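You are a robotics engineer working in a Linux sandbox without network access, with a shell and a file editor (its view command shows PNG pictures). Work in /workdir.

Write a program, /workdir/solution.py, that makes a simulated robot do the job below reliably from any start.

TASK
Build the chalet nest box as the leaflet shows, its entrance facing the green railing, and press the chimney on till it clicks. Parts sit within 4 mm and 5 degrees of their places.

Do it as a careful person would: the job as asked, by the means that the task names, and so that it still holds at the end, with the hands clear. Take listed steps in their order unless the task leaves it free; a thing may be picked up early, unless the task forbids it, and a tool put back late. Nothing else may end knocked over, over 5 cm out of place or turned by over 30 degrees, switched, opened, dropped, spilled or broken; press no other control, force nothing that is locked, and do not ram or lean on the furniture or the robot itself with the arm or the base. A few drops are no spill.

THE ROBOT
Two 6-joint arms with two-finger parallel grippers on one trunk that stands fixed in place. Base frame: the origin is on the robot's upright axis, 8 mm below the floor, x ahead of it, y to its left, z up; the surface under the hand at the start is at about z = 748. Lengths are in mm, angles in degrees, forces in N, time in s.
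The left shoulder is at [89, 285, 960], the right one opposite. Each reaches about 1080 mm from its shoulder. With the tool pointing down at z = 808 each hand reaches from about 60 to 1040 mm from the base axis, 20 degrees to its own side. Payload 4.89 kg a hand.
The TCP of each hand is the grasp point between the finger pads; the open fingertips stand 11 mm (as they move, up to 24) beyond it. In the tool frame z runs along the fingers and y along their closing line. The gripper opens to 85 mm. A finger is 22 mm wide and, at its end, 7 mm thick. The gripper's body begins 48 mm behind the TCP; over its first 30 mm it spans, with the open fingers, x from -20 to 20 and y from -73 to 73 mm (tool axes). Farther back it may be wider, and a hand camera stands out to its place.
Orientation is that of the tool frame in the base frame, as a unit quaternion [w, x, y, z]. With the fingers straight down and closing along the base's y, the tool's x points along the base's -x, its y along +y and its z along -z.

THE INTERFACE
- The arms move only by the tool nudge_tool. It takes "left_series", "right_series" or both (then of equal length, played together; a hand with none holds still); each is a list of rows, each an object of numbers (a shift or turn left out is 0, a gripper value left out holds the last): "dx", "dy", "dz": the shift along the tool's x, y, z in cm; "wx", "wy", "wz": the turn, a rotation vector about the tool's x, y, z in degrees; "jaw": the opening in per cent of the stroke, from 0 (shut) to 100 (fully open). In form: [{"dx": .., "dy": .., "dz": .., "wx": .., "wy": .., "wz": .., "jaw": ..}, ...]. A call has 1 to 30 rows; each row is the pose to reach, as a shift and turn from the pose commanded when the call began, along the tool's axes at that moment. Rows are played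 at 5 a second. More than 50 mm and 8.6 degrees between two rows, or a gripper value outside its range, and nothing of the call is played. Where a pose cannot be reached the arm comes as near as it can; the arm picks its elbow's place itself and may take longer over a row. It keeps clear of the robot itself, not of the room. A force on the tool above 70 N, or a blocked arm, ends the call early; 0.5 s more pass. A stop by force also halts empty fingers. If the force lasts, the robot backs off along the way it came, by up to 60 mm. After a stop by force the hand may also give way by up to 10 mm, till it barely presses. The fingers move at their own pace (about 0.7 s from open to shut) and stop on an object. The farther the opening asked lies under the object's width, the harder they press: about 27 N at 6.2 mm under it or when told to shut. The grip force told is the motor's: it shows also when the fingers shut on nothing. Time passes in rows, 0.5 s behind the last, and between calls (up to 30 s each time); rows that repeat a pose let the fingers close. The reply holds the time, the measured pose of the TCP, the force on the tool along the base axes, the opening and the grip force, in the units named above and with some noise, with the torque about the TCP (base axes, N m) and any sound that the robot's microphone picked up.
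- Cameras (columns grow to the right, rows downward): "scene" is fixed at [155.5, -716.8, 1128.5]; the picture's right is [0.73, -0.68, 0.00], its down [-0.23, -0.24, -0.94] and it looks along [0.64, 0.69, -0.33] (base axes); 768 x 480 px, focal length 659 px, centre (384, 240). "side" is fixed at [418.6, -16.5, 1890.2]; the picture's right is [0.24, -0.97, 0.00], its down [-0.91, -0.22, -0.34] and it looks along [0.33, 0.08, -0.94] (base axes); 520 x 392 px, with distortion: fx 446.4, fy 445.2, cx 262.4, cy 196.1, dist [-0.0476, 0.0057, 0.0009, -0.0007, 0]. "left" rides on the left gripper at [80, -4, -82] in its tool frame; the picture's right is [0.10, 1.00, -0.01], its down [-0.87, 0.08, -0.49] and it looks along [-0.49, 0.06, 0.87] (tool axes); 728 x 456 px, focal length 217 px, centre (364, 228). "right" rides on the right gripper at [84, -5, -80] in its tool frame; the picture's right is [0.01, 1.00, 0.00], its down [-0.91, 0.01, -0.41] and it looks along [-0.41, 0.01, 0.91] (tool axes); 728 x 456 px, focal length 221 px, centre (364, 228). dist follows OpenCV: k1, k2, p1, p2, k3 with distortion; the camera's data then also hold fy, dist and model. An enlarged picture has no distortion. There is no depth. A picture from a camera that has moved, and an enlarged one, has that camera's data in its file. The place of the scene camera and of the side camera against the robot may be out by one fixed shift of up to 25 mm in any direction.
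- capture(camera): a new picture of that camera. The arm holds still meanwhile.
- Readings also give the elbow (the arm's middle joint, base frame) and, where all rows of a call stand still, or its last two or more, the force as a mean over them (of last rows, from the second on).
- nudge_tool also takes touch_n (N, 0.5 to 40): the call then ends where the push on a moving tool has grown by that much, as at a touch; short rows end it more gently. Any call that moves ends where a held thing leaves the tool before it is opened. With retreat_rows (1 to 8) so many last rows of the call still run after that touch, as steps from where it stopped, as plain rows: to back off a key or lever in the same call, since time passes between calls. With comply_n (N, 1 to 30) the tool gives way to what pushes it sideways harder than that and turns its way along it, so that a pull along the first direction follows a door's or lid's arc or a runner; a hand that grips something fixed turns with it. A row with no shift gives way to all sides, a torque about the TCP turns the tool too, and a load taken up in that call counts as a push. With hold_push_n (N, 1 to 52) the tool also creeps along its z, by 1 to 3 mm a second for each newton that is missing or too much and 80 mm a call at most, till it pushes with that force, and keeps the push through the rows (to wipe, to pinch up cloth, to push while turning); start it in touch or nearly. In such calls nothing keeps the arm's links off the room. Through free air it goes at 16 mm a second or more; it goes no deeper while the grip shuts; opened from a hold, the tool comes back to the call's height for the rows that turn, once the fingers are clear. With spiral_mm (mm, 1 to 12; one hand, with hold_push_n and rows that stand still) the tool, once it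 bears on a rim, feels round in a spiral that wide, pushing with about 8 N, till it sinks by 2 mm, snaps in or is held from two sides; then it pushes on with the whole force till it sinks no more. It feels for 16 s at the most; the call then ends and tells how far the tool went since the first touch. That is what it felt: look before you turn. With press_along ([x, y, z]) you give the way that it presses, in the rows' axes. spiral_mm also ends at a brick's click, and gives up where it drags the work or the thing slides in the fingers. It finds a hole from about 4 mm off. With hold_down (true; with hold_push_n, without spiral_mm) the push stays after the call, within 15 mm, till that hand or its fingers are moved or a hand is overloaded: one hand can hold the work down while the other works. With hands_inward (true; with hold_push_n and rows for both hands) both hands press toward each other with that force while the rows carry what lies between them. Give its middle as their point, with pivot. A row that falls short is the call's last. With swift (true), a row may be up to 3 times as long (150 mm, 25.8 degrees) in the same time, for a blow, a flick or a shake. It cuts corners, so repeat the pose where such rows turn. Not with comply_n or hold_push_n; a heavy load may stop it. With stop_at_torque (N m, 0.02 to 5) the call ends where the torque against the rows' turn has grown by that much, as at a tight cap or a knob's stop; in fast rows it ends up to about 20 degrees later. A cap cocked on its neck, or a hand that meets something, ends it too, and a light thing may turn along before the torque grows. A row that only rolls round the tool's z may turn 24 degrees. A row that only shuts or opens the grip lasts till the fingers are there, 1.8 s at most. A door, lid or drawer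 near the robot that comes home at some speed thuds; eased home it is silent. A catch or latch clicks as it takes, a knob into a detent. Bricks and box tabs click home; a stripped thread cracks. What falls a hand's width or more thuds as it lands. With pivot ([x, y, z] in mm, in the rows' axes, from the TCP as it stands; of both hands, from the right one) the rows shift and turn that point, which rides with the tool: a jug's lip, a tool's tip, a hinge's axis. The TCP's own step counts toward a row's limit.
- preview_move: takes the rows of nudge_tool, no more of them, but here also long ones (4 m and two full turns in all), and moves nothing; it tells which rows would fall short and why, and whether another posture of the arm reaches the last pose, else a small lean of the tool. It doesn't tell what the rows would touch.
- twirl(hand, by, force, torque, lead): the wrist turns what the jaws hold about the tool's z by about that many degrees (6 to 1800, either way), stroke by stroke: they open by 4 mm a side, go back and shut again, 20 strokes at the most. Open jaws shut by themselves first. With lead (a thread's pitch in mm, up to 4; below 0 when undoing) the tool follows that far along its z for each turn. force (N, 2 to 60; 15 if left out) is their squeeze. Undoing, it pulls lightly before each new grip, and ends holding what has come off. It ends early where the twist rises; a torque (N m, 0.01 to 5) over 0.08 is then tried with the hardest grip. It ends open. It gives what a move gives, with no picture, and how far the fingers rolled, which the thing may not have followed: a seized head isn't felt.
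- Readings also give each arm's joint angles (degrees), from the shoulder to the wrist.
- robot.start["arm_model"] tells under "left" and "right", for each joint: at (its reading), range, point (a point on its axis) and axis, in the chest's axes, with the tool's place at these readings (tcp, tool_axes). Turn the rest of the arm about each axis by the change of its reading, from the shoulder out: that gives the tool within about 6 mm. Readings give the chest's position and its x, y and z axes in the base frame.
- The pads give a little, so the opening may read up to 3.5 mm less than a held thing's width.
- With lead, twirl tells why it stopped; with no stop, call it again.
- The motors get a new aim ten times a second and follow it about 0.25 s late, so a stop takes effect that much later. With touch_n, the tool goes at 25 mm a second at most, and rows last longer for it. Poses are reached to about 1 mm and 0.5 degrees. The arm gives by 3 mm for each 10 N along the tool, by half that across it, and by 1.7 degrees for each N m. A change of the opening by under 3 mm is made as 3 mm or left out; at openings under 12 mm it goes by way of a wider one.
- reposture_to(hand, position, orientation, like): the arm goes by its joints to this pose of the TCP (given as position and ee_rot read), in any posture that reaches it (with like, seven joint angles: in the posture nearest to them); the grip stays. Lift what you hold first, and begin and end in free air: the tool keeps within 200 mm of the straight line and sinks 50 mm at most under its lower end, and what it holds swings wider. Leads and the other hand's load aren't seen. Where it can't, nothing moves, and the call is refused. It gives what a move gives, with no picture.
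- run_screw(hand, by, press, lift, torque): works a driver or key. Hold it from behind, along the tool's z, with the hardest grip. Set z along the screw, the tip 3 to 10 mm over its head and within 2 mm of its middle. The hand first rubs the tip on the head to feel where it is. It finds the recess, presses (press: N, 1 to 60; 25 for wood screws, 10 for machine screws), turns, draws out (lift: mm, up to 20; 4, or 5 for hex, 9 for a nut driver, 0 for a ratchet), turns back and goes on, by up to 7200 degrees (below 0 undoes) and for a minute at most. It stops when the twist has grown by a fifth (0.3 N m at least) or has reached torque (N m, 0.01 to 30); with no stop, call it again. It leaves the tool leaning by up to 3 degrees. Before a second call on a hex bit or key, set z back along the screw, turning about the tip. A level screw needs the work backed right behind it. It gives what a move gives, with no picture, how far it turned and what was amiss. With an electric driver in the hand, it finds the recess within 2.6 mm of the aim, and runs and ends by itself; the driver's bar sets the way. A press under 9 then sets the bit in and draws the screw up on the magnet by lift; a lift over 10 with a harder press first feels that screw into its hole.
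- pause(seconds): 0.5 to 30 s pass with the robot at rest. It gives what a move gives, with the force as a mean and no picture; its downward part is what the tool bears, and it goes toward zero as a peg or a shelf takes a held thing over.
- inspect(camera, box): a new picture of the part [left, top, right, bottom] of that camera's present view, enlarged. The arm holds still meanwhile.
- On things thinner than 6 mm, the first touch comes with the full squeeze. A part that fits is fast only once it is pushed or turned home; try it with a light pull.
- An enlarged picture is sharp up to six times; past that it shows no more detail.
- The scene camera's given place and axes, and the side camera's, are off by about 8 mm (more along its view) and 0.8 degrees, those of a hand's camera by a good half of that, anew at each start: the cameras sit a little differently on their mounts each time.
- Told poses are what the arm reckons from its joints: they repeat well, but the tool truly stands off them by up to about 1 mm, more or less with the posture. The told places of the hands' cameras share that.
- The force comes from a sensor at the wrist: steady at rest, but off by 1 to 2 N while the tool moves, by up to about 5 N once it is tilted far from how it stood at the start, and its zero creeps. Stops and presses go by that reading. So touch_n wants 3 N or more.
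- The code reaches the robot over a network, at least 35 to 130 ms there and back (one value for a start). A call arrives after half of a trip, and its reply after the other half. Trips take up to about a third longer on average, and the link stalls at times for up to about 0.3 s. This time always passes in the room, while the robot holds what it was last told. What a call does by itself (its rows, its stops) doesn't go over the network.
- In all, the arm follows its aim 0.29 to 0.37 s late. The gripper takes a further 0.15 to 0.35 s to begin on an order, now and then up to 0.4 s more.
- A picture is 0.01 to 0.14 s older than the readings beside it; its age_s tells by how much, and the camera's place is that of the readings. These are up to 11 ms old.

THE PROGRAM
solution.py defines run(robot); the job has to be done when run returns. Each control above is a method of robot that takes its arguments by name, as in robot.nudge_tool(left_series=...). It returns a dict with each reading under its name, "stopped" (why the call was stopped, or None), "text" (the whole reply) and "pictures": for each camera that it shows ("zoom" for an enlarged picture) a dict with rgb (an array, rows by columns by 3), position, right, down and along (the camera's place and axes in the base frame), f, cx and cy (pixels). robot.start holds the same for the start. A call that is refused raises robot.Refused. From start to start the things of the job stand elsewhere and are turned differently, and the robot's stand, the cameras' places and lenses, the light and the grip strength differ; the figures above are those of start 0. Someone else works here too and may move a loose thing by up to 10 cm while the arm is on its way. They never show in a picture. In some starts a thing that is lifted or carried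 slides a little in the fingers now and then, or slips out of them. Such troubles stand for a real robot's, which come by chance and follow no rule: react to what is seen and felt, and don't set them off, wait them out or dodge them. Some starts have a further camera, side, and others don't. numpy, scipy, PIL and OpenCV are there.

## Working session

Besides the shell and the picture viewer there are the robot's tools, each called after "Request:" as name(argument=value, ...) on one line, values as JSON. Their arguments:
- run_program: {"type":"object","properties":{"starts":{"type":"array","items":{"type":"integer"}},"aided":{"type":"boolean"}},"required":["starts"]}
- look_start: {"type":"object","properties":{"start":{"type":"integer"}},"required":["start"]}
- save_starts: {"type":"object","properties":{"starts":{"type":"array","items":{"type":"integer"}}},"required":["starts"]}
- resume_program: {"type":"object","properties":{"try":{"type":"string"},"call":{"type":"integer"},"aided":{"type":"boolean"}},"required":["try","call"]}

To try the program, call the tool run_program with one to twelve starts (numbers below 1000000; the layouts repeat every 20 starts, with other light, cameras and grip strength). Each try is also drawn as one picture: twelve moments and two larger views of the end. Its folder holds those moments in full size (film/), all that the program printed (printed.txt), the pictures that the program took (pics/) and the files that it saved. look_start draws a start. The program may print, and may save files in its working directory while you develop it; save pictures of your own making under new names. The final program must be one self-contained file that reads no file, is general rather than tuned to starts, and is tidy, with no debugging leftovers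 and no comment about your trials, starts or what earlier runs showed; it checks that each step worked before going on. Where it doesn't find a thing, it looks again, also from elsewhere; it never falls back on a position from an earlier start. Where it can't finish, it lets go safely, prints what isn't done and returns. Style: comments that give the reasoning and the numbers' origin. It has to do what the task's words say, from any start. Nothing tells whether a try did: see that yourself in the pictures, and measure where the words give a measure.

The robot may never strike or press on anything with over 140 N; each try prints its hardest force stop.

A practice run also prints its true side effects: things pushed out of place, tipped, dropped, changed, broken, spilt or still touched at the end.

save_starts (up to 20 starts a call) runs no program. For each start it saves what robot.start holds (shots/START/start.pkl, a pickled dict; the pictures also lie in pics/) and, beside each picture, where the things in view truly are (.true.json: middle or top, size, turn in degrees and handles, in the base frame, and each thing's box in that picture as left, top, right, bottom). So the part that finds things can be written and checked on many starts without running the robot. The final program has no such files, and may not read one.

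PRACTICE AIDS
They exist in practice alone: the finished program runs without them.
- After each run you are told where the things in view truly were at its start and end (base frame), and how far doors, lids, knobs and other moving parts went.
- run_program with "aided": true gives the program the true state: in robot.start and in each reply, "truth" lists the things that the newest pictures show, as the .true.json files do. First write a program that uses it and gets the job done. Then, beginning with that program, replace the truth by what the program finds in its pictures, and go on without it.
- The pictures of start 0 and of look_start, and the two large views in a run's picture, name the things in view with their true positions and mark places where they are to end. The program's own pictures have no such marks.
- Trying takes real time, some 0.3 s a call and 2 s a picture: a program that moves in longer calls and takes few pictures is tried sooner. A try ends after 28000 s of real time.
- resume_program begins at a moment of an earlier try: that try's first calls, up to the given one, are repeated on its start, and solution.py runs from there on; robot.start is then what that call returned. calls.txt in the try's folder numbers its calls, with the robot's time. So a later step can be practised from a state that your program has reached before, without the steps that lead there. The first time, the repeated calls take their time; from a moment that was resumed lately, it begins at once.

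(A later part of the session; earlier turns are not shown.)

Request:
run_program(starts=[0,1,2,3,6,8,10,14], aided=true)

```text
start 0: the program ran to its end; ended at 340 s after 220 calls; force stops 0; side effects: none; picture: runs/008_start0/film.png
truly, at the start (base frame, mm): nest box floor middle [713.0, 55.0, 773.0], turned -113.0 degrees; long log middle [769.0, 200.0, 767.0], turned -10.0 degrees; long log middle [898.0, 6.0, 767.0], turned -108.0 degrees; short log middle [749.0, -88.0, 767.0], turned -21.0 degrees; short log middle [600.0, -129.0, 767.0], turned -115.0 degrees; long log middle [958.0, 197.0, 767.0], turned -91.0 degrees; long log middle [815.0, 452.0, 767.0], turned 162.0 degrees; short log middle [730.0, -174.0, 767.0], turned -39.0 degrees; short log middle [877.0, -219.0, 767.0], turned -99.0 degrees; long log middle [866.0, 347.0, 767.0], turned -5.0 degrees; long log middle [1037.0, 402.0, 767.0], turned 165.0 degrees; entrance gable middle [826.0, -201.0, 777.0], turned -111.0 degrees; plain gable middle [852.0, 299.0, 777.0], turned -8.0 degrees; ridge beam middle [849.0, -332.0, 770.0], turned 0.0 degrees; roof board middle [768.0, 576.0, 759.0], turned 78.0 degrees; roof board middle [609.0, -357.0, 759.0], turned -121.0 degrees
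truly, at the end (base frame, mm): nest box floor middle [713.0, 55.0, 773.0], turned -113.0 degrees; long log middle [769.0, 200.0, 767.0], turned -10.0 degrees; long log middle [706.0, -1.0, 793.0], turned 157.0 degrees; short log middle [749.0, -88.0, 767.0], turned -21.0 degrees; short log middle [789.0, 22.0, 813.0], turned -113.0 degrees; long log middle [748.0, 99.0, 832.0], turned -23.0 degrees; long log middle [748.0, 99.0, 793.0], turned 157.0 degrees; short log middle [665.0, 75.0, 813.0], turned 67.0 degrees; short log middle [665.0, 75.0, 852.0], turned -113.0 degrees; long log middle [866.0, 347.0, 767.0], turned -5.0 degrees; long log middle [706.0, -1.0, 832.0], turned 157.0 degrees; entrance gable middle [826.0, -201.0, 777.0], turned -111.0 degrees; plain gable middle [852.0, 299.0, 777.0], turned -8.0 degrees; ridge beam middle [849.0, -332.0, 770.0], turned 0.0 degrees; roof board middle [768.0, 576.0, 759.0], turned 78.0 degrees; roof board middle [609.0, -357.0, 759.0], turned -121.0 degrees
   meas floor [-0.2 -0.1 -0.  -0. ] held [-0.2  0.1  0.1 -0.1  0.  -0. ] sup 0.75
[108]   down [ 0.   0.5  0.3  0.3 -0.1 -0.1] F [-1.1 -0.1  7.5]
[112]   confirm 0.80 [ 0.3  0.2  0.2 -0.6  0.2 -0. ]
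[112] PICK long log [1038.2  401.6  767.5] left cost 50 pitch -24 lean 0 [-5.7  0.  41.1] t 137.4
[119]   picked d [-0.3 -0.1 -0.1 -0.   0.  -0. ] gap 13.5 sup 0.90
[122]   meas floor [-0.8  0.4  0.6  0. ] held [ 0.   0.4 -0.1 -0.  -0.  -0.1] sup 0.79
[125]   meas floor [-0.   0.1  0.1  0. ] held [ 0.2 -0.3  0.  -0.  -0.   0.2] sup 0.73
[127]   down [ 0.8  0.  -0.5  0.  -0.4  0. ] F [-0.7  0.4  6.3]
[131]   confirm 0.79 [-0.6 -0.2 -0.5 -0.2  0.2 -0. ]
[131] PICK long log [959.3 196.9 767.4] left cost 59 pitch -0 lean -8 [ 0.  -0.  38.7] t 206.6
[137]   picked d [-0.2  0.6 -0.3 -0.  -0.  -0. ] gap 13.5 sup 0.80
[140]   meas floor [ 0.3 -0.4 -0.   0.1] held [-0.1 -0.5  0.2 -0.  -0.   0.3] sup 0.80
[143]   meas floor [-0.1  0.   0.   0.1] held [-0.2  0.1 -0.  -0.  -0.   0.3] sup 0.82
[145]   down [ 0.  -0.1 -0.4 -0.2 -0.   0.1] F [-1.9  0.4  8.4]
[149]   confirm 0.81 [ 0.1  0.1 -0.2 -0.6  0.1 -0.3]
[149] PICK short log [ 877.2 -219.5  767.5] right cost 44 pitch -0 lean 0 [-19.6   0.   38.7] t 185.0
[156]   picked d [-0.5  0.7  0.1  0.  -0.   0. ] gap 13.5 sup 0.76
[159]   meas floor [ 0.6  0.6  0.2 -0.1] held [-0.6  0.2 -1.7  0.   1.4 -0.1] sup 0.65
[162]   meas floor [-0.  -0.1 -0.1 -0.1] held [ 0.9 -0.1  1.6 -0.1 -1.5  0.1] sup 0.65
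[164]   down [-0.2  0.2 -0.5  0.  -0.1  0.3] F [-1.3 -0.4  5.9]
[168]   confirm 0.71 [ 0.1 -0.2 -0.1 -0.1  0.2  0.3]
[168] PICK short log [749.9 -88.1 767.5] right cost 79 pitch 12 lean 0 [22.6  0.  40.5] t 254.6
[181] stock: missing [] new [] gone []
[181] trouble: the fingers met something on the way down to the short log
[181] PICK short log [749.6 -88.2 767.5] right cost 78 pitch 12 lean 0 [22.6  0.  40.5] t 277.6
[194] stock: missing [] new [] gone []
[194] trouble: the fingers met something on the way down to the short log
[194] PICK short log [749.7 -88.  767.5] right cost 79 pitch 12 lean 0 [22.6  0.  40.5] t 298.1
[207] stock: missing [] new [] gone []
[207] trouble: the fingers met something on the way down to the short log
[207] PICK short log [749.7 -88.1 767.5] right cost 78 pitch 12 lean 0 [22.6  0.  40.5] t 318.8
[220] stock: missing [] new [] gone []
[220] trouble: the fingers met something on the way down to the short log
[220] not finished: the fingers met something on the way down to the short log
[220] END cpu 38

start 1: the program ran to its end; ended at 488 s after 383 calls; force stops 0; side effects: none; picture: runs/008_start1/film.png
truly, at the start (base frame, mm): nest box floor middle [614.0, 29.0, 759.0], turned -87.0 degrees; long log middle [513.0, -148.0, 753.0], turned 175.0 degrees; long log middle [537.0, 208.0, 753.0], turned 165.0 degrees; short log middle [606.0, -110.0, 753.0], turned -8.0 degrees; short log middle [760.0, 79.0, 753.0], turned -85.0 degrees; long log middle [777.0, -168.0, 753.0], turned 90.0 degrees; long log middle [567.0, -262.0, 753.0], turned 0.0 degrees; short log middle [563.0, -206.0, 753.0], turned 1.0 degrees; short log middle [563.0, 274.0, 753.0], turned -2.0 degrees; long log middle [765.0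, 378.0, 753.0], turned 24.0 degrees; long log middle [516.0, 402.0, 753.0], turned -3.0 degrees; entrance gable middle [705.0, -157.0, 763.0], turned -99.0 degrees; plain gable middle [501.0, 340.0, 763.0], turned -176.0 degrees; ridge beam middle [803.0, 320.0, 756.0], turned 6.0 degrees; roof board middle [611.0, 550.0, 744.0], turned 122.0 degrees; roof board middle [486.0, -413.0, 744.0], turned 10.0 degrees
truly, at the end (base frame, mm): nest box floor middle [614.0, 29.0, 759.0], turned -87.0 degrees; long log middle [631.0, -25.0, 779.0], turned -178.0 degrees; long log middle [627.0, 84.0, 819.0], turned -178.0 degrees; short log middle [562.0, 27.0, 799.0], turned 92.0 degrees; short log middle [697.0, 32.0, 838.0], turned 92.0 degrees; long log middle [632.0, -24.0, 819.0], turned 2.0 degrees; long log middle [632.0, -25.0, 858.0], turned 2.0 degrees; short log middle [562.0, 28.0, 838.0], turned 92.0 degrees; short log middle [697.0, 32.0, 799.0], turned -88.0 degrees; long log middle [627.0, 84.0, 779.0], turned 2.0 degrees; long log middle [628.0, 84.0, 858.0], turned 2.0 degrees; entrance gable middle [563.0, 27.0, 888.0], turned -88.0 degrees; plain gable middle [697.0, 33.0, 888.0], turned 92.0 degrees; ridge beam middle [630.0, 30.0, 926.0], turned 2.0 degrees; roof board middle [628.0, 95.0, 891.0], turned 92.0 degrees; roof board middle [633.0, -35.0, 891.0], turned -88.0 degrees
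.  744.4] left cost 15 pitch -0 lean 0 [ 0.  -5.9 33.9] t 386.6
[313]   picked d [ 0.8  0.9  0.3 -0.   0.  -0. ] gap 14.0 sup 0.89
[316]   meas floor [ 0.3 -1.3 -0.  -0.1] held [-0.2  0.3  1.3  0.  -0.   0. ] sup 0.85
[319]   meas floor [-0.3  1.2  0.  -0.1] held [ 0.2  0.4 -0.7  0.1  0.1  0.1] sup 0.83
[321]   down [-0.9  0.7 -0.7 -0.1  0.  -0.1] F [-0.1  3.1  7.5]
[325]   confirm 0.86 [-0.7 -0.5 -0.7 -0.2  0.   0. ]
[325] PICK roof board [ 486.1 -412.8  744.4] right cost 14 pitch -0 lean 0 [-0.  -5.9 33.9] t 344.9
[332]   picked d [-0.7  0.5  0.3  0.  -0.  -0.1] gap 14.0 sup 0.89
[335]   meas floor [ 0.3  1.  -0.4  0.5] held [ 0.6  0.5  0.7  0.1 -0.2  0.2] sup 0.75
[338]   meas floor [0.1 0.3 0.3 0.1] held [ 0.2  0.4  0.7  0.1 -0.   0.1] sup 0.81
[340]   down [ 1.1  0.8 -0.5  0.1 -0.2  0.1] F [-1.1 -4.9  6.6]
[344]   confirm 0.78 [ 0.9  0.2 -0.4  0.2 -0.4  0.3]
[344] PICK chimney [ 686.8 -447.   751.8] right cost 16 pitch -0 lean 0 [ 0.  0. 43.] t 431.0
[359] stock: missing [] new [('chimney', array([ 632.6, -472.9,  753.7]), np.float64(1.0))] gone [('chimney', array([ 687.2, -446.9,  751.8]))]
[359] trouble: the fingers missed the chimney
[359] PICK chimney [ 632.6 -472.9  753.7] right cost 16 pitch -0 lean 0 [ 0.  0. 43.] t 454.0
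[365]   picked d [ 0.2  1.2 -0.1 -0.   0.  -0.1] gap 31.6 sup 0.58
[368]   meas floor [-0.9 -2.1  0.4 -0.2] held [ 0.4 -0.7  0.2 -1.1 -0.  -0. ] sup 0.72
[371]   meas floor [ 0.4 -0.1 -0.  -0. ] held [ 0.1  0.2  0.4  0.   0.  -0. ] sup 0.71
[373]   !! ['heard: snap']
[373]   down [-0.1 -0.5  2.  -0.1 -0.1 -0.1] F [-0.1 -0.9  1.6]
[377]   confirm 0.76 [-0.2 -0.2  0.6 -0.6  1.   0.1]
[381] t: 483.9
left_position: [549.1, 426.2, 1155.7]
left_ee_rot: [-0.002, -0.143, 0.99, -0.001]
left_force: [0.3, -0.4, 0.3]
left_mean force: [0.34, -0.47, 0.6]
left_moment: [0.05, 0.02, 0.05]
left_finger_gap: 26.0
left_grasp_force: 0.1
left_joint angles: [-16.6, -2.6, 0.0, 90.7, 87.9, 89.9, -0.2]
left_elbow: [44.0, 407.9, 1384.9]
right_position: [629.8, 31.9, 995.3]
right_ee_rot: [0.005, -0.024, 1.0, 0.002]
right_force: [-2.8, -1.2, 50.6]
right_mean force: [-2.33, -1.08, 43.14]
right_moment: [-0.1, 0.33, -0.01]
right_finger_gap: 0.0
right_grasp_force: 24.0
right_joint angles: [27.8, 32.7, 0.0, 69.4, 102.7, 90.0, 25.0]
right_elbow: [260.1, -307.1, 1317.9]
right joints allow a turn about the tool's z of: [150.0, -200.0]
chest position: [-0.9, -0.2, 960.0]
chest axes: [[1.0, 0.0, 0.0011], [0.0, 1.0, 0.0001], [-0.0011, -0.0001, 1.0]]
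[383] END cpu 37

start 2: the program ran to its end; ended at 284 s after 203 calls; force stops 0; side effects: nb front is still touched; picture: runs/008_start2/film.png
truly, at the start (base frame, mm): nest box floor middle [735.0, 60.0, 766.0], turned -94.0 degrees; long log middle [601.0, 86.0, 759.0], turned -100.0 degrees; long log middle [942.0, 237.0, 759.0], turned 81.0 degrees; short log middle [678.0, 265.0, 759.0], turned -25.0 degrees; short log middle [689.0, -134.0, 759.0], turned -23.0 degrees; long log middle [821.0, 300.0, 759.0], turned -28.0 degrees; long log middle [656.0, -260.0, 759.0], turned 167.0 degrees; short log middle [799.0, -185.0, 759.0], turned -106.0 degrees; short log middle [1069.0, 270.0, 759.0], turned -157.0 degrees; long log middle [790.0, 381.0, 759.0], turned 167.0 degrees; long log middle [831.0, -247.0, 759.0], turned 81.0 degrees; entrance gable middle [680.0, -175.0, 770.0], turned -23.0 degrees; plain gable middle [653.0, -68.0, 770.0], turned 4.0 degrees; ridge beam middle [817.0, 467.0, 762.0], turned -27.0 degrees; roof board middle [1016.0, 502.0, 750.0], turned -128.0 degrees; roof board middle [620.0, -380.0, 750.0], turned 93.0 degrees
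truly, at the end (base frame, mm): nest box floor middle [735.0, 60.0, 766.0], turned -94.0 degrees; long log middle [601.0, 86.0, 759.0], turned -100.0 degrees; long log middle [754.0, 118.0, 828.0], turned -5.0 degrees; short log middle [820.0, 54.0, 807.0], turned -94.0 degrees; short log middle [689.0, -134.0, 759.0], turned -23.0 degrees; long log middle [755.0, 116.0, 786.0], turned -5.0 degrees; long log middle [745.0, 1.0, 828.0], turned 176.0 degrees; short log middle [799.0, -185.0, 759.0], turned -106.0 degrees; short log middle [1069.0, 270.0, 759.0], turned -157.0 degrees; long log middle [746.0, 2.0, 786.0], turned 176.0 degrees; long log middle [831.0, -247.0, 759.0], turned 81.0 degrees; entrance gable middle [681.0, 66.0, 880.0], turned 86.0 degrees; plain gable middle [680.0, 65.0, 818.0], turned 86.0 degrees; ridge beam middle [817.0, 467.0, 762.0], turned -27.0 degrees; roof board middle [1016.0, 502.0, 750.0], turned -128.0 degrees; roof board middle [620.0, -380.0, 750.0], turned 93.0 degrees
ap 14.4 sup 0.90
[121]   meas floor [0.  0.1 0.1 0.1] held [ 0.5  0.4  0.2 -0.1  0.   0. ] sup 0.85
[124]   meas floor [ 0.1 -0.  -0.1 -0.1] held [-0.1  0.3 -0.2 -0.1  0.  -0. ] sup 0.84
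[126]   down [ 0.1 -0.1 -0.1  0.1  0.2 -0. ] F [-0.7 -1.2  7. ]
[130]   confirm 0.83 [ 0.3  1.1 -0.4  0.1 -0.   0.6]
[130] PICK long log [942.5 237.8 759.7] left cost 33 pitch -0 lean 0 [ 0.  -0.  39.6] t 175.1
[137]   !! ['stopped in row 4 (left hand): the held thing left the tool; the commanded pose is now the measured one']
[137] trouble: stopped in row 4 (left hand): the held thing left the tool; the commanded pose is now the measured one
[145] stock: missing ['entrance gable', 'plain gable'] new [('long log', array([939.8, 236.1, 760.8]), np.float64(1.0))] gone []
[145] PICK long log [939.8 236.1 760.8] left cost 32 pitch -0 lean 0 [ 0.  -0.  39.6] t 221.1
[151]   picked d [ 0.5 -0.1 -0.3  0.  -0.   0. ] gap 14.4 sup 0.90
[154]   meas floor [0.6 0.2 0.3 0.1] held [ 0.3 -0.4  0.7 -0.1  0.   0.2] sup 0.85
[157]   meas floor [ 0.  -0.3 -0.   0.1] held [-0.1 -0.1 -0.3 -0.1  0.   0.1] sup 0.85
[159]   down [-0.3 -0.3  0.6 -0.  -0.1 -0. ] F [-1.6  1.8  7.6]
[163]   confirm 0.86 [-0.1 -2.  -0.1 -0.7 -0.  -1.2]
[163] PICK short log [ 680.6 -174.3  759.6] right cost 24 pitch -0 lean 0 [ 0.  -0.  39.6] t 198.9
[170]   picked d [ 0.  -0.4  0.   0.   0.  -0. ] gap 14.4 sup 0.43
[173]   meas floor [ 0.2  0.6 -0.  -0.1] held [ 0.4 -0.3  1.7  0.1 -0.   0. ] sup 0.48
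[176]   meas floor [-0.1  0.  -0.1  0. ] held [ 0.2  0.1 -0.5 -0.   0.   0.1] sup 0.49
[178]   down [ 0.3 -0.  20.9  0.2 -0.2  0. ] F [-0.1  0.8  1.2]
[181]   meas floor [0.1 0.  0.  0. ] held [-0.8 -0.1  0.1  0.1  0.1  0. ] sup 0.48
[183]   down [-0.9  0.1 21.1  0.1  0.2  0.2] F [-0.7  0.6  1. ]
[186]   meas floor [ 0.1  0.  -0.  -0.1] held [ 0.3 -0.2 -0.1  0.   0.  -0. ] sup 0.48
[188]   down [ 1.1  0.5 21.1 -0.1 -0.2  0.1] F [ 0.2 -0.4  1.4]
[191]   meas floor [ 0.1 -0.2  0.   0. ] held [ 0.2 -0.1  0.  -0.1 -0.   0.1] sup 0.46
[193]   down [-0.9 -1.3 21.1 -0.2 -0.2  0.2] F [-0.4 -0.5  0.9]
[196]   meas floor [-0.1 -0.  -0.   0. ] held [ 0.2  0.2  0.3 -0.   0.1 -0. ] sup 0.47
[198]   down [ 1.3 -0.6 21.6  0.1 -0.   0.1] F [-0.2  0.   1.2]
[201]   meas floor [-0.   0.  -0.1 -0. ] held [-0.3 -0.  -0.2 -0.  -0.   0. ] sup 0.49
[203]   down [-1.4  1.6 21.3  0.  -0.1  0.1] F [-0.6 -0.4  1.4]
[203] trouble: the short log does not go into its place
[203] not finished: the short log does not go into its place
[203] END cpu 41

start 3: the program ran to its end; ended at 154 s after 113 calls; force stops 0; side effects: nb short1 is still touched; picture: runs/008_start3/film.png
truly, at the start (base frame, mm): nest box floor middle [745.0, 118.0, 772.0], turned -74.0 degrees; long log middle [849.0, -56.0, 766.0], turned -75.0 degrees; long log middle [900.0, -43.0, 766.0], turned -63.0 degrees; short log middle [590.0, 479.0, 766.0], turned -163.0 degrees; short log middle [562.0, 239.0, 766.0], turned -166.0 degrees; long log middle [683.0, 362.0, 766.0], turned 23.0 degrees; long log middle [695.0, -162.0, 766.0], turned 35.0 degrees; short log middle [799.0, 590.0, 766.0], turned -97.0 degrees; short log middle [929.0, -255.0, 766.0], turned 129.0 degrees; long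 log middle [714.0, -83.0, 766.0], turned 28.0 degrees; long log middle [627.0, 303.0, 766.0], turned 15.0 degrees; entrance gable middle [697.0, -28.0, 776.0], turned -174.0 degrees; plain gable middle [597.0, 434.0, 776.0], turned 25.0 degrees; ridge beam middle [800.0, 349.0, 768.0], turned -101.0 degrees; roof board middle [507.0, 596.0, 758.0], turned 122.0 degrees; roof board middle [684.0, -278.0, 758.0], turned -57.0 degrees
truly, at the end (base frame, mm): nest box floor middle [741.0, 116.0, 772.0], turned -73.0 degrees; long log middle [849.0, -56.0, 766.0], turned -75.0 degrees; long log middle [900.0, -43.0, 766.0], turned -63.0 degrees; short log middle [590.0, 479.0, 766.0], turned -163.0 degrees; short log middle [693.0, 103.0, 817.0], turned 106.0 degrees; long log middle [740.0, 170.0, 791.0], turned 16.0 degrees; long log middle [769.0, 71.0, 791.0], turned 16.0 degrees; short log middle [799.0, 590.0, 766.0], turned -97.0 degrees; short log middle [929.0, -255.0, 766.0], turned 129.0 degrees; long log middle [714.0, -83.0, 766.0], turned 28.0 degrees; long log middle [627.0, 303.0, 766.0], turned 15.0 degrees; entrance gable middle [697.0, -28.0, 776.0], turned -174.0 degrees; plain gable middle [597.0, 434.0, 776.0], turned 25.0 degrees; ridge beam middle [800.0, 349.0, 768.0], turned -101.0 degrees; roof board middle [507.0, 596.0, 758.0], turned 122.0 degrees; roof board middle [684.0, -278.0, 758.0], turned -57.0 degrees
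: RuntimeWarning: invalid value encountered in scalar divide
  ret = ret.dtype.type(ret / rcount)
[37] survey scale 0.944 table [723.9 115.7 747.9  13.5] leaflet [205.8  64.8   0. ] missing ['chimney'] [array([ 7.3,  0.9,  3.6, -0.2, -0.3, -0.3]), array([ 0.8,  0.9,  6.4,  0.1, -0.1, -0.1]), array([ 2.1,  8.2,  8.7,  0.2,  0.1, -0.4])] cpu 19
[37] PICK long log [ 695.3 -161.4  766.8] right cost 23 pitch -0 lean 0 [-0.   0.  38.2] t 48.5
[43]   picked d [-0.3 -0.  -0.   0.  -0.  -0. ] gap 13.2 sup 0.88
[46]   meas floor [0.4 0.  0.3 0.2] held [ 0.4 -0.5 -0.3 -0.3  0.1  0. ] sup 0.75
[49]   meas floor [ 0.2 -0.1  0.2 -0.1] held [-0.1  0.3  0.5 -0.3  0.   0. ] sup 0.74
[51]   down [ 0.1  0.  -0.1  0.1  0.2 -0.2] F [-1.2 -1.   7.6]
[55]   confirm 0.81 [ 0.2  0.3 -0.1  0.6 -0.1 -0. ]
[55] PICK long log [683.2 362.  766.8] left cost 10 pitch -0 lean 0 [ 0.  -0.  38.2] t 69.1
[62]   picked d [ 0.  -0.   0.1  0.   0.   0.1] gap 13.2 sup 0.90
[65]   meas floor [-0.2  0.1 -0.4 -0.1] held [ 0.5 -0.1  0.1 -0.  -0.  -0.1] sup 0.78
[68]   meas floor [ 0.1  0.3 -0.1 -0. ] held [ 0.1 -0.2  0.  -0.1 -0.   0. ] sup 0.77
[70]   down [-0.   0.2  0.4  0.1 -0.2  0.1] F [-0.3 -0.1  0.4]
[74]   confirm 0.76 [-0.2 -0.7  0.2 -1.3  0.   0.2]
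[74] PICK short log [561.8 238.9 766.9] left cost 16 pitch -0 lean 0 [-0.   0.  38.2] t 114.8
[80]   picked d [-0.2  0.   0.1 -0.  -0.  -0.1] gap 13.2 sup 0.86
[83]   meas floor [-0.6  0.2  0.2  0.1] held [-0.2  1.3 -0.1 -0.   0.3  0.8] sup 0.63
[86]   meas floor [0.1 0.  0.2 0.1] held [-0.2  0.4  0.2 -0.1  0.1  0.5] sup 0.66
[88]   down [-0.8  1.3  4.2  0.5 -0.3  0.1] F [1.4 2.1 0.5]
[91]   meas floor [-0.1 -0.6 -0.   0.1] held [ 0.6  0.1  0.4 -0.2 -2.9  0.2] sup 0.68
[93]   down [-0.8  0.   5.3 -0.1 -0.4 -0.1] F [-0.1  0.6 -0.9]
[96]   meas floor [3.3 1.2 0.  0.5] held [ 1.  -0.   0.4 -0.2 -3.3 -0.1] sup 0.60
[98]   down [ 0.8  1.4  8.8 -0.2  0.3  0.3] F [ 0.3 -0.1  1. ]
[101]   meas floor [ 0.2 -0.1 -0.1 -0. ] held [ 0.  -0.1  0.  -0.1  0.7  0.2] sup 0.67
[103]   down [-0.8 -0.7  8.2 -0.1 -0.  -0. ] F [ 0.3 -0.1 -0.7]
[106]   meas floor [0.5 0.1 0.2 0. ] held [ 1.1 -0.1  0.6 -0.2 -3.3 -0.3] sup 0.68
[108]   down [ 0.9 -1.  14.7 -0.  -0.4 -0.4] F [ 0.4 -0.7 -0.3]
[111]   meas floor [-0.2  0.1 -0.3  0. ] held [ 1.2 -0.3  0.1 -0.1 -3.6 -0.2] sup 0.67
[113]   down [-1.2  1.4  7.2 -0.   0.2  0.2] F [ 1.1 -0.4 -1.4]
[113] trouble: the short log does not go into its place
[113] not finished: the short log does not go into its place
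[113] END cpu 26

start 6: the program ran to its end; ended at 303 s after 227 calls; force stops 0; side effects: none; picture: runs/008_start6/film.png
truly, at the start (base frame, mm): nest box floor middle [502.0, -48.0, 775.0], turned -89.0 degrees; long log middle [769.0, 11.0, 768.0], turned 179.0 degrees; long log middle [747.0, 113.0, 768.0], turned -4.0 degrees; short log middle [592.0, 266.0, 768.0], turned -16.0 degrees; short log middle [614.0, 208.0, 768.0], turned -8.0 degrees; long log middle [842.0, -544.0, 768.0], turned 157.0 degrees; long log middle [729.0, -331.0, 768.0], turned -103.0 degrees; short log middle [482.0, -194.0, 768.0], turned -9.0 degrees; short log middle [666.0, 154.0, 768.0], turned 4.0 degrees; long log middle [587.0, -309.0, 768.0], turned 177.0 degrees; long log middle [684.0, 277.0, 768.0], turned -13.0 degrees; entrance gable middle [744.0, -111.0, 779.0], turned -116.0 degrees; plain gable middle [786.0, -325.0, 779.0], turned -95.0 degrees; ridge beam middle [901.0, 239.0, 771.0], turned 101.0 degrees; roof board middle [646.0, 437.0, 759.0], turned -44.0 degrees; roof board middle [572.0, -500.0, 759.0], turned 1.0 degrees
truly, at the end (base frame, mm): nest box floor middle [502.0, -48.0, 775.0], turned -89.0 degrees; long log middle [518.0, 12.0, 796.0], turned -179.0 degrees; long log middle [518.0, 12.0, 840.0], turned 0.0 degrees; short log middle [592.0, 266.0, 768.0], turned -16.0 degrees; short log middle [445.0, -49.0, 818.0], turned -90.0 degrees; long log middle [518.0, -107.0, 840.0], turned -179.0 degrees; long log middle [729.0, -331.0, 768.0], turned -103.0 degrees; short log middle [591.0, -47.0, 818.0], turned 90.0 degrees; short log middle [445.0, -48.0, 861.0], turned -90.0 degrees; long log middle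 [519.0, -107.0, 796.0], turned -179.0 degrees; long log middle [685.0, 277.0, 768.0], turned -13.0 degrees; entrance gable middle [744.0, -111.0, 779.0], turned -116.0 degrees; plain gable middle [786.0, -325.0, 779.0], turned -95.0 degrees; ridge beam middle [901.0, 239.0, 771.0], turned 101.0 degrees; roof board middle [646.0, 437.0, 759.0], turned -44.0 degrees; roof board middle [572.0, -500.0, 759.0], turned 1.0 degrees
-0.5  1.4]
[114]   meas floor [0.  0.2 0.3 0. ] held [-0.   0.5  0.4  0.1 -0.   0. ] sup 0.82
[116]   down [ 0.8  0.2  0.5 -0.2  0.1 -0.2] F [-1.2 -0.9  1.5]
[120]   confirm 0.82 [-0.8  0.3  0.1 -0.3  0.1 -0.3]
[120] PICK long log [ 842.1 -544.1  767.8] right cost 14 pitch -0 lean 0 [ 0.  -0.  40.2] t 169.8
[126]   picked d [-0.4 -0.1 -0.1 -0.   0.   0. ] gap 15.2 sup 0.90
[129]   meas floor [-0.3 -0.  -0.2 -0. ] held [-1.2 -0.5 -0.4 -0.  -0.1  0.1] sup 0.75
[132]   meas floor [ 0.2 -0.1  0.1  0. ] held [-0.  -0.4  0.1 -0.   0.   0.2] sup 0.70
[134]   down [-0.4  0.2 -0.9  0.1 -0.   0.3] F [-1.  -0.9  8.2]
[138]   confirm 0.79 [ 0.9  1.3 -0.3  0.3  0.1  0. ]
[138] PICK long log [747.4 112.7 767.8] left cost 22 pitch -0 lean 0 [-0.   0.  40.2] t 139.4
[145]   picked d [-0.6 -0.   0.1  0.  -0.   0.1] gap 15.2 sup 0.90
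[148]   meas floor [ 0.8  0.7  0.2 -0.3] held [-0.2 -0.1  0.3 -0.   0.1  0.2] sup 0.80
[151]   meas floor [ 0.  -0.1  0.2  0. ] held [-0.1  0.2  0.3 -0.1  0.1 -0.1] sup 0.81
[153]   down [ 0.6  0.2 -0.2 -0.  -0.2 -0.2] F [-0.1 -0.6  8.6]
[157]   confirm 0.81 [-0.2 -0.5 -0.2 -0.4 -0.1 -0.2]
[157] PICK short log [666.6 153.7 767.8] left cost 23 pitch -0 lean 0 [ 0.  -0.  40.2] t 217.7
[163]   picked d [ 0.7 -0.3  0.1  0.   0.   0. ] gap 15.2 sup 0.90
[166]   meas floor [-0.3 -0.5 -0.4 -0.1] held [ 0.7 -0.4  0.9  0.1 -0.3  0.3] sup 0.75
[169]   meas floor [-0.1 -0.1 -0.1 -0.1] held [ 0.2  0.1 -0.4  0.2 -0.  -0. ] sup 0.80
[171]   down [-0.  -0.1  0.   0.1  0.   0. ] F [ 0.  -0.6  1.1]
[175]   confirm 0.82 [-0.1 -0.1  0.3 -0.3  0.2 -0. ]
[175] PICK short log [592.8 265.7 767.8] left cost 68 pitch -0 lean 0 [-0.   0.  53.1] t 239.2
[188] stock: missing [] new [] gone []
[188] trouble: the fingers met something on the way down to the short log
[188] PICK short log [592.6 265.7 767.9] left cost 68 pitch -0 lean 0 [-0.   0.  53.1] t 255.8
[201] stock: missing [] new [] gone []
[201] trouble: the fingers met something on the way down to the short log
[201] PICK short log [592.7 265.8 768. ] left cost 67 pitch -0 lean 0 [-0.   0.  53.1] t 270.9
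[214] stock: missing [] new [] gone []
[214] trouble: the fingers met something on the way down to the short log
[214] PICK short log [592.6 265.6 768. ] left cost 67 pitch -0 lean 0 [-0.   0.  53.1] t 286.3
[227] stock: missing [] new [] gone []
[227] trouble: the fingers met something on the way down to the short log
[227] not finished: the fingers met something on the way down to the short log
[227] END cpu 33

start 8: the program ran to its end; ended at 396 s after 296 calls; force stops 0; side effects: nb ridge is still touched; picture: runs/008_start8/film.png
truly, at the start (base frame, mm): nest box floor middle [817.0, 159.0, 774.0], turned -156.0 degrees; long log middle [556.0, 339.0, 768.0], turned 9.0 degrees; long log middle [678.0, 248.0, 768.0], turned 21.0 degrees; short log middle [773.0, -29.0, 768.0], turned 1.0 degrees; short log middle [903.0, -61.0, 768.0], turned 101.0 degrees; long log middle [749.0, -71.0, 768.0], turned 9.0 degrees; long log middle [721.0, 345.0, 768.0], turned -146.0 degrees; short log middle [956.0, -98.0, 768.0], turned 99.0 degrees; short log middle [863.0, 549.0, 768.0], turned -163.0 degrees; long log middle [610.0, 65.0, 768.0], turned 120.0 degrees; long log middle [1065.0, -266.0, 768.0], turned 70.0 degrees; entrance gable middle [818.0, 410.0, 777.0], turned -67.0 degrees; plain gable middle [575.0, 437.0, 777.0], turned -152.0 degrees; ridge beam middle [732.0, -141.0, 770.0], turned -165.0 degrees; roof board middle [585.0, 605.0, 759.0], turned 102.0 degrees; roof board middle [842.0, -222.0, 759.0], turned 95.0 degrees
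truly, at the end (base frame, mm): nest box floor middle [817.0, 159.0, 774.0], turned -156.0 degrees; long log middle [872.0, 167.0, 793.0], turned -66.0 degrees; long log middle [873.0, 166.0, 871.0], turned -66.0 degrees; short log middle [797.0, 206.0, 851.0], turned 23.0 degrees; short log middle [849.0, 84.0, 812.0], turned 24.0 degrees; long log middle [872.0, 166.0, 832.0], turned -67.0 degrees; long log middle [774.0, 124.0, 832.0], turned 113.0 degrees; short log middle [850.0, 85.0, 851.0], turned 23.0 degrees; short log middle [797.0, 206.0, 812.0], turned -156.0 degrees; long log middle [775.0, 124.0, 871.0], turned 113.0 degrees; long log middle [774.0, 124.0, 793.0], turned 114.0 degrees; entrance gable middle [798.0, 205.0, 900.0], turned 23.0 degrees; plain gable middle [850.0, 84.0, 900.0], turned -157.0 degrees; ridge beam middle [823.0, 144.0, 945.0], turned 114.0 degrees; roof board middle [585.0, 605.0, 759.0], turned 102.0 degrees; roof board middle [842.0, -222.0, 759.0], turned 95.0 degrees
9
[212]   meas floor [-0.1 -0.2 -0.6 -0.1] held [-0.6 -0.   0.1 -0.2  0.1 -0.1] sup 0.82
[215]   meas floor [ 0.1 -0.3 -0.2 -0. ] held [ 0.6  0.6 -0.2  0.  -0.1  0.3] sup 0.83
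[217]   down [-0.1  0.2 -0.   0.4 -0.1  0.3] F [-1.2  0.   5.3]
[221]   confirm 0.85 [ 0.3 -0.1 -0.  -0.5  0.2  0.2]
[221] PICK entrance gable [819.2 410.7 776.2] left cost 9 pitch -0 lean 0 [ 0.  -0.  54.1] t 312.9
[227]   picked d [-0.1  0.8  0.2 -0.   0.   0. ] gap 13.6 sup 0.82
[230]   meas floor [-0.1  0.5  0.3  0.2] held [ 0.5 -0.3  0.8 -0.1 -0.1  0.2] sup 0.75
[233]   meas floor [-0.1  0.3  0.1  0. ] held [ 0.3  0.4  0.  -0.  -0.   0.1] sup 0.76
[235]   down [-0.5  0.2  0.1 -0.2  0.   0. ] F [-0.9 -0.1  8.9]
[239]   confirm 0.76 [-0.5  0.   0.8 -0.2  0.1  0. ]
[239] PICK plain gable [574.7 437.4 776.2] left cost 19 pitch -0 lean 0 [ 0.  -0.  54.1] t 333.9
[245]   picked d [-0.1  0.5  0.2 -0.   0.  -0.1] gap 13.6 sup 0.87
[248]   meas floor [-0.  -0.4  0.3 -0.2] held [ 1.2 -0.4  1.3  0.  -0.   0.1] sup 0.80
[251]   meas floor [ 0.1 -0.1 -0.1 -0. ] held [-0.8  0.3 -0.3  0.   0.   0. ] sup 0.78
[253]   down [-0.6 -0.   0.   0.2  0.1 -0.1] F [-0.5  0.5  7.8]
[257]   confirm 0.80 [-0.1 -0.   1.2 -0.   0.1 -0.1]
[257] PICK ridge beam [ 732.4 -140.3  769.2] left cost 30 pitch -0 lean 0 [ 0.  -0.  33.7] t 356.0
[263]   picked d [ 0.5 -0.2  0.  -0.   0.   0.1] gap 13.6 sup 0.83
[266]   meas floor [-0.1 -0.3 -0.4  0.1] held [-0.4  0.1 -0.9 -0.   0.3 -0.2] sup 0.87
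[269]   meas floor [ 0.1 -0.1  0.1  0. ] held [ 0.2 -0.2  0.6 -0.1 -0.1  0.1] sup 0.88
[271]   down [ 0.4  0.3  4.5 -0.2 -0.6  0.3] F [-0.3 -0.9  1.4]
[274]   meas floor [ 0.   0.1  0.  -0. ] held [ 0.6 -0.   0.6 -0.1 -2.7  0.1] sup 0.87
[276]   down [-0.4  0.2  4.2  0.1 -0.3 -0.1] F [ 0.  -0.9  1.1]
[279]   meas floor [-0.1  0.1  0.   0. ] held [ 1.   0.1  0.4  0.  -3.   0.1] sup 0.85
[281]   down [ 0.8  1.2  8.2 -0.  -0.   0. ] F [ 0.  -0.4  1.2]
[284]   meas floor [-0.  -0.5 -0.1  0. ] held [-0.2 -0.3 -0.  -0.1  0.1 -0. ] sup 0.87
[286]   down [-0.4 -1.5  8.4 -0.1  0.1  0. ] F [-0.9 -0.1  1.6]
[289]   meas floor [-0.2  0.2  0.1 -0. ] held [-0.1 -0.1 -0.2 -0.   0.  -0. ] sup 0.87
[291]   down [ 0.7 -1.6  8.2 -0.1  0.1  0. ] F [-0.4 -0.2  1.6]
[294]   meas floor [-0.   0.1 -0.  -0. ] held [ 0.   0.2  0.2 -0.  -0.  -0. ] sup 0.86
[296]   down [-1.3  0.7  8.4 -0.1  0.1  0. ] F [-0.8 -0.2  0.5]
[296] trouble: the ridge beam does not go into its place
[296] not finished: the ridge beam does not go into its place
[296] END cpu 39

start 10: the program ran to its end; ended at 347 s after 245 calls; force stops 0; side effects: none; picture: runs/008_start10/film.png
truly, at the start (base frame, mm): nest box floor middle [747.0, 70.0, 766.0], turned -1.0 degrees; long log middle [775.0, 404.0, 760.0], turned -16.0 degrees; long log middle [869.0, -255.0, 760.0], turned -97.0 degrees; short log middle [693.0, -82.0, 760.0], turned -5.0 degrees; short log middle [580.0, -132.0, 760.0], turned 179.0 degrees; long log middle [783.0, 296.0, 760.0], turned 8.0 degrees; long log middle [776.0, 259.0, 760.0], turned 4.0 degrees; short log middle [623.0, -297.0, 760.0], turned 145.0 degrees; short log middle [758.0, 367.0, 760.0], turned 162.0 degrees; long log middle [750.0, 510.0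, 760.0], turned -1.0 degrees; long log middle [750.0, 467.0, 760.0], turned 0.0 degrees; entrance gable middle [807.0, -203.0, 770.0], turned -79.0 degrees; plain gable middle [661.0, -208.0, 770.0], turned 8.0 degrees; ridge beam middle [995.0, 331.0, 763.0], turned 110.0 degrees; roof board middle [722.0, 624.0, 752.0], turned 68.0 degrees; roof board middle [780.0, -452.0, 752.0], turned -145.0 degrees
truly, at the end (base frame, mm): nest box floor middle [747.0, 70.0, 766.0], turned -1.0 degrees; long log middle [799.0, 84.0, 824.0], turned -90.0 degrees; long log middle [693.0, 85.0, 824.0], turned -90.0 degrees; short log middle [747.0, 150.0, 843.0], turned 0.0 degrees; short log middle [746.0, 20.0, 843.0], turned 179.0 degrees; long log middle [799.0, 84.0, 862.0], turned -91.0 degrees; long log middle [693.0, 85.0, 862.0], turned -90.0 degrees; short log middle [746.0, 20.0, 805.0], turned 179.0 degrees; short log middle [747.0, 150.0, 805.0], turned 179.0 degrees; long log middle [694.0, 86.0, 785.0], turned -91.0 degrees; long log middle [799.0, 84.0, 785.0], turned -91.0 degrees; entrance gable middle [746.0, 20.0, 891.0], turned 0.0 degrees; plain gable middle [661.0, -208.0, 770.0], turned 8.0 degrees; ridge beam middle [995.0, 331.0, 763.0], turned 110.0 degrees; roof board middle [722.0, 624.0, 752.0], turned 68.0 degrees; roof board middle [780.0, -452.0, 752.0], turned -145.0 degrees
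rm 0.85 [ 0.3  0.6  0.1  0.1  0.1 -0.1]
[170] PICK short log [693.2 -81.1 760.1] left cost 47 pitch -0 lean 0 [-0.   0.  49.9] t 199.6
[177]   picked d [ 0.2 -0.5  0.1 -0.  -0.  -0. ] gap 13.5 sup 0.86
[180]   meas floor [ 0.   0.2 -0.7  0.2] held [ 0.2  0.2 -1.  -0.2  0.  -0. ] sup 0.81
[183]   meas floor [0.3 0.1 0.2 0.1] held [ 0.1  0.   0.6 -0.2  0.1 -0.1] sup 0.81
[185]   down [-0.5 -0.3 -0.3  0.  -0.  -0.1] F [-1.1 -0.3  7.5]
[189]   confirm 0.86 [-0.4 -0.5 -0.1  0.2 -0.1 -0.1]
[189] PICK long log [783.4 296.1 760.2] left cost 26 pitch -0 lean 0 [ 0.  -0.  38.4] t 270.2
[195]   picked d [ 0.1  0.6 -0.2  0.   0.   0. ] gap 13.5 sup 0.88
[198]   meas floor [ 0.7 -0.5  0.4 -0. ] held [ 0.2  0.2 -0.   0.2 -0.1 -0. ] sup 0.85
[201]   meas floor [-0.   0.   0.2 -0. ] held [-0.1 -0.   0.5  0.2  0.  -0.1] sup 0.82
[203]   down [ 0.1  0.1 -0.1  0.   0.   0.1] F [-1.3  1.9  8. ]
[207]   confirm 0.85 [-0.4  0.1  0.   0.6  0.   0.1]
[207] PICK long log [776.7 259.4 760.2] left cost 16 pitch -0 lean 0 [-0.   0.  38.4] t 293.1
[213]   picked d [ 0.  -0.7  0.   0.  -0.  -0. ] gap 13.5 sup 0.87
[216]   meas floor [-0.2  0.1 -0.5  0.2] held [-0.1  0.1 -0.1  0.  -0.   0.1] sup 0.80
[219]   meas floor [ 0.2 -0.1 -0.2  0. ] held [ 0.2 -0.1 -0.2  0.   0.   0.1] sup 0.78
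[221]   down [ 0.3  0.  -0.2  0.2  0.   0.1] F [0.2 1.3 8.3]
[225]   confirm 0.78 [ 0.1 -0.2  0.2 -0.2 -0.1  0. ]
[225] PICK entrance gable [ 807.6 -202.5  769.4] right cost 22 pitch -0 lean 0 [ 0.  -0.  53.7] t 247.9
[232]   picked d [-0.8 -0.3  0.1 -0.  -0.  -0.1] gap 13.2 sup 0.87
[235]   meas floor [-1.1  0.5 -0.2 -0.3] held [-0.7 -0.2 -0.2  0.1 -0.   0.1] sup 0.76
[238]   meas floor [-0.  -0.2  0.4  0.1] held [ 0.2 -0.1  0.6  0.1 -0.1 -0. ] sup 0.79
[240]   down [-0.5 -0.1  0.4 -0.   0.1  0.2] F [0.5 0.  9.5]
[244]   confirm 0.77 [0.1 0.2 0.8 0.  0.1 0.2]
[244] PICK plain gable [ 661.  -206.9  769.4] left cost 28 pitch -0 lean 0 [ 0.  -0.  53.7] t 321.9
[245] trouble: the left hand finds no free way
[245] PICK plain gable [ 661.  -206.9  769.4] left cost 28 pitch -0 lean 0 [ 0.  -0.  53.7] t 321.9
[245] trouble: the left hand finds no free way
[245] PICK plain gable [ 661.  -206.9  769.4] left cost 28 pitch -0 lean 0 [ 0.  -0.  53.7] t 321.9
[245] trouble: the left hand finds no free way
[245] PICK plain gable [ 661.  -206.9  769.4] left cost 28 pitch -0 lean 0 [ 0.  -0.  53.7] t 321.9
[245] trouble: the left hand finds no free way
[245] not finished: the left hand finds no free way
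[245] END cpu 35

start 14: the program ran to its end; ended at 103 s after 62 calls; force stops 0; side effects: none; picture: runs/008_start14/film.png
truly, at the start (base frame, mm): nest box floor middle [765.0, -1.0, 772.0], turned -172.0 degrees; long log middle [577.0, 178.0, 766.0], turned -167.0 degrees; long log middle [605.0, 67.0, 766.0], turned -75.0 degrees; short log middle [930.0, -337.0, 766.0], turned 30.0 degrees; short log middle [709.0, -216.0, 766.0], turned 19.0 degrees; long log middle [689.0, -174.0, 766.0], turned -169.0 degrees; long log middle [666.0, 279.0, 766.0], turned 0.0 degrees; short log middle [674.0, -515.0, 766.0], turned -28.0 degrees; short log middle [612.0, 231.0, 766.0], turned 7.0 degrees; long log middle [887.0, -222.0, 766.0], turned 94.0 degrees; long log middle [436.0, 362.0, 766.0], turned 17.0 degrees; entrance gable middle [817.0, -209.0, 776.0], turned -100.0 degrees; plain gable middle [650.0, 321.0, 776.0], turned -173.0 degrees; ridge beam middle [904.0, 353.0, 769.0], turned -168.0 degrees; roof board middle [796.0, 486.0, 758.0], turned 111.0 degrees; roof board middle [660.0, -381.0, 758.0], turned -89.0 degrees
truly, at the end (base frame, mm): nest box floor middle [765.0, -1.0, 772.0], turned -172.0 degrees; long log middle [577.0, 178.0, 766.0], turned -167.0 degrees; long log middle [714.0, -23.0, 792.0], turned -82.0 degrees; short log middle [930.0, -337.0, 766.0], turned 30.0 degrees; short log middle [709.0, -216.0, 766.0], turned 19.0 degrees; long log middle [689.0, -174.0, 766.0], turned -169.0 degrees; long log middle [666.0, 279.0, 766.0], turned 0.0 degrees; short log middle [674.0, -515.0, 766.0], turned -28.0 degrees; short log middle [612.0, 231.0, 766.0], turned 7.0 degrees; long log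 middle [887.0, -222.0, 766.0], turned 94.0 degrees; long log middle [440.0, 363.0, 766.0], turned 11.0 degrees; entrance gable middle [817.0, -209.0, 776.0], turned -100.0 degrees; plain gable middle [650.0, 321.0, 776.0], turned -173.0 degrees; ridge beam middle [904.0, 353.0, 769.0], turned -168.0 degrees; roof board middle [796.0, 486.0, 758.0], turned 111.0 degrees; roof board middle [660.0, -381.0, 758.0], turned -89.0 degrees
[36] survey scale 0.979 table [715.7 -13.4 746.8   5.2] leaflet [193.8  47.4  -0.9] missing [] [array([-5. , -0.7,  2.3, -0.1,  0.5, -0.1]), array([-6.5, -3.2, -4.1,  0.2,  0.2,  0. ]), array([-8.2,  2.5, -6.7, -0.1, -0. ,  0.3])] cpu 21
[36] PICK long log [604.9  66.7 766. ] left cost 26 pitch -0 lean 0 [ 0.  -0.  38.7] t 67.9
[42]   picked d [ 0.7 -0.4  0.2  0.   0.   0. ] gap 13.7 sup 0.88
[45]   meas floor [ 1.2 -0.2  0.2  0. ] held [ 0.5 -0.   0.6  0.2 -0.1  0.2] sup 0.80
[48]   meas floor [ 0.1 -0.1  0.2  0. ] held [0.2 0.2 0.2 0.3 0.  0. ] sup 0.82
[50]   down [-0.1 -0.2  0.1  0.1  0.1 -0.2] F [-2.   1.7  9.3]
[54]   confirm 0.83 [-0.4  0.1  0.2  0.1  0.  -0.3]
[54] PICK long log [435.7 362.  766. ] left cost 16 pitch -0 lean 0 [ 0.  -0.  38.7] t 88.8
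[60]   !! ['stopped in row 3 (left hand): the held thing left the tool; the commanded pose is now the measured one']
[60] trouble: stopped in row 3 (left hand): the held thing left the tool; the commanded pose is now the measured one
[62] not finished: the left hand finds no free way
[62] END cpu 30
```

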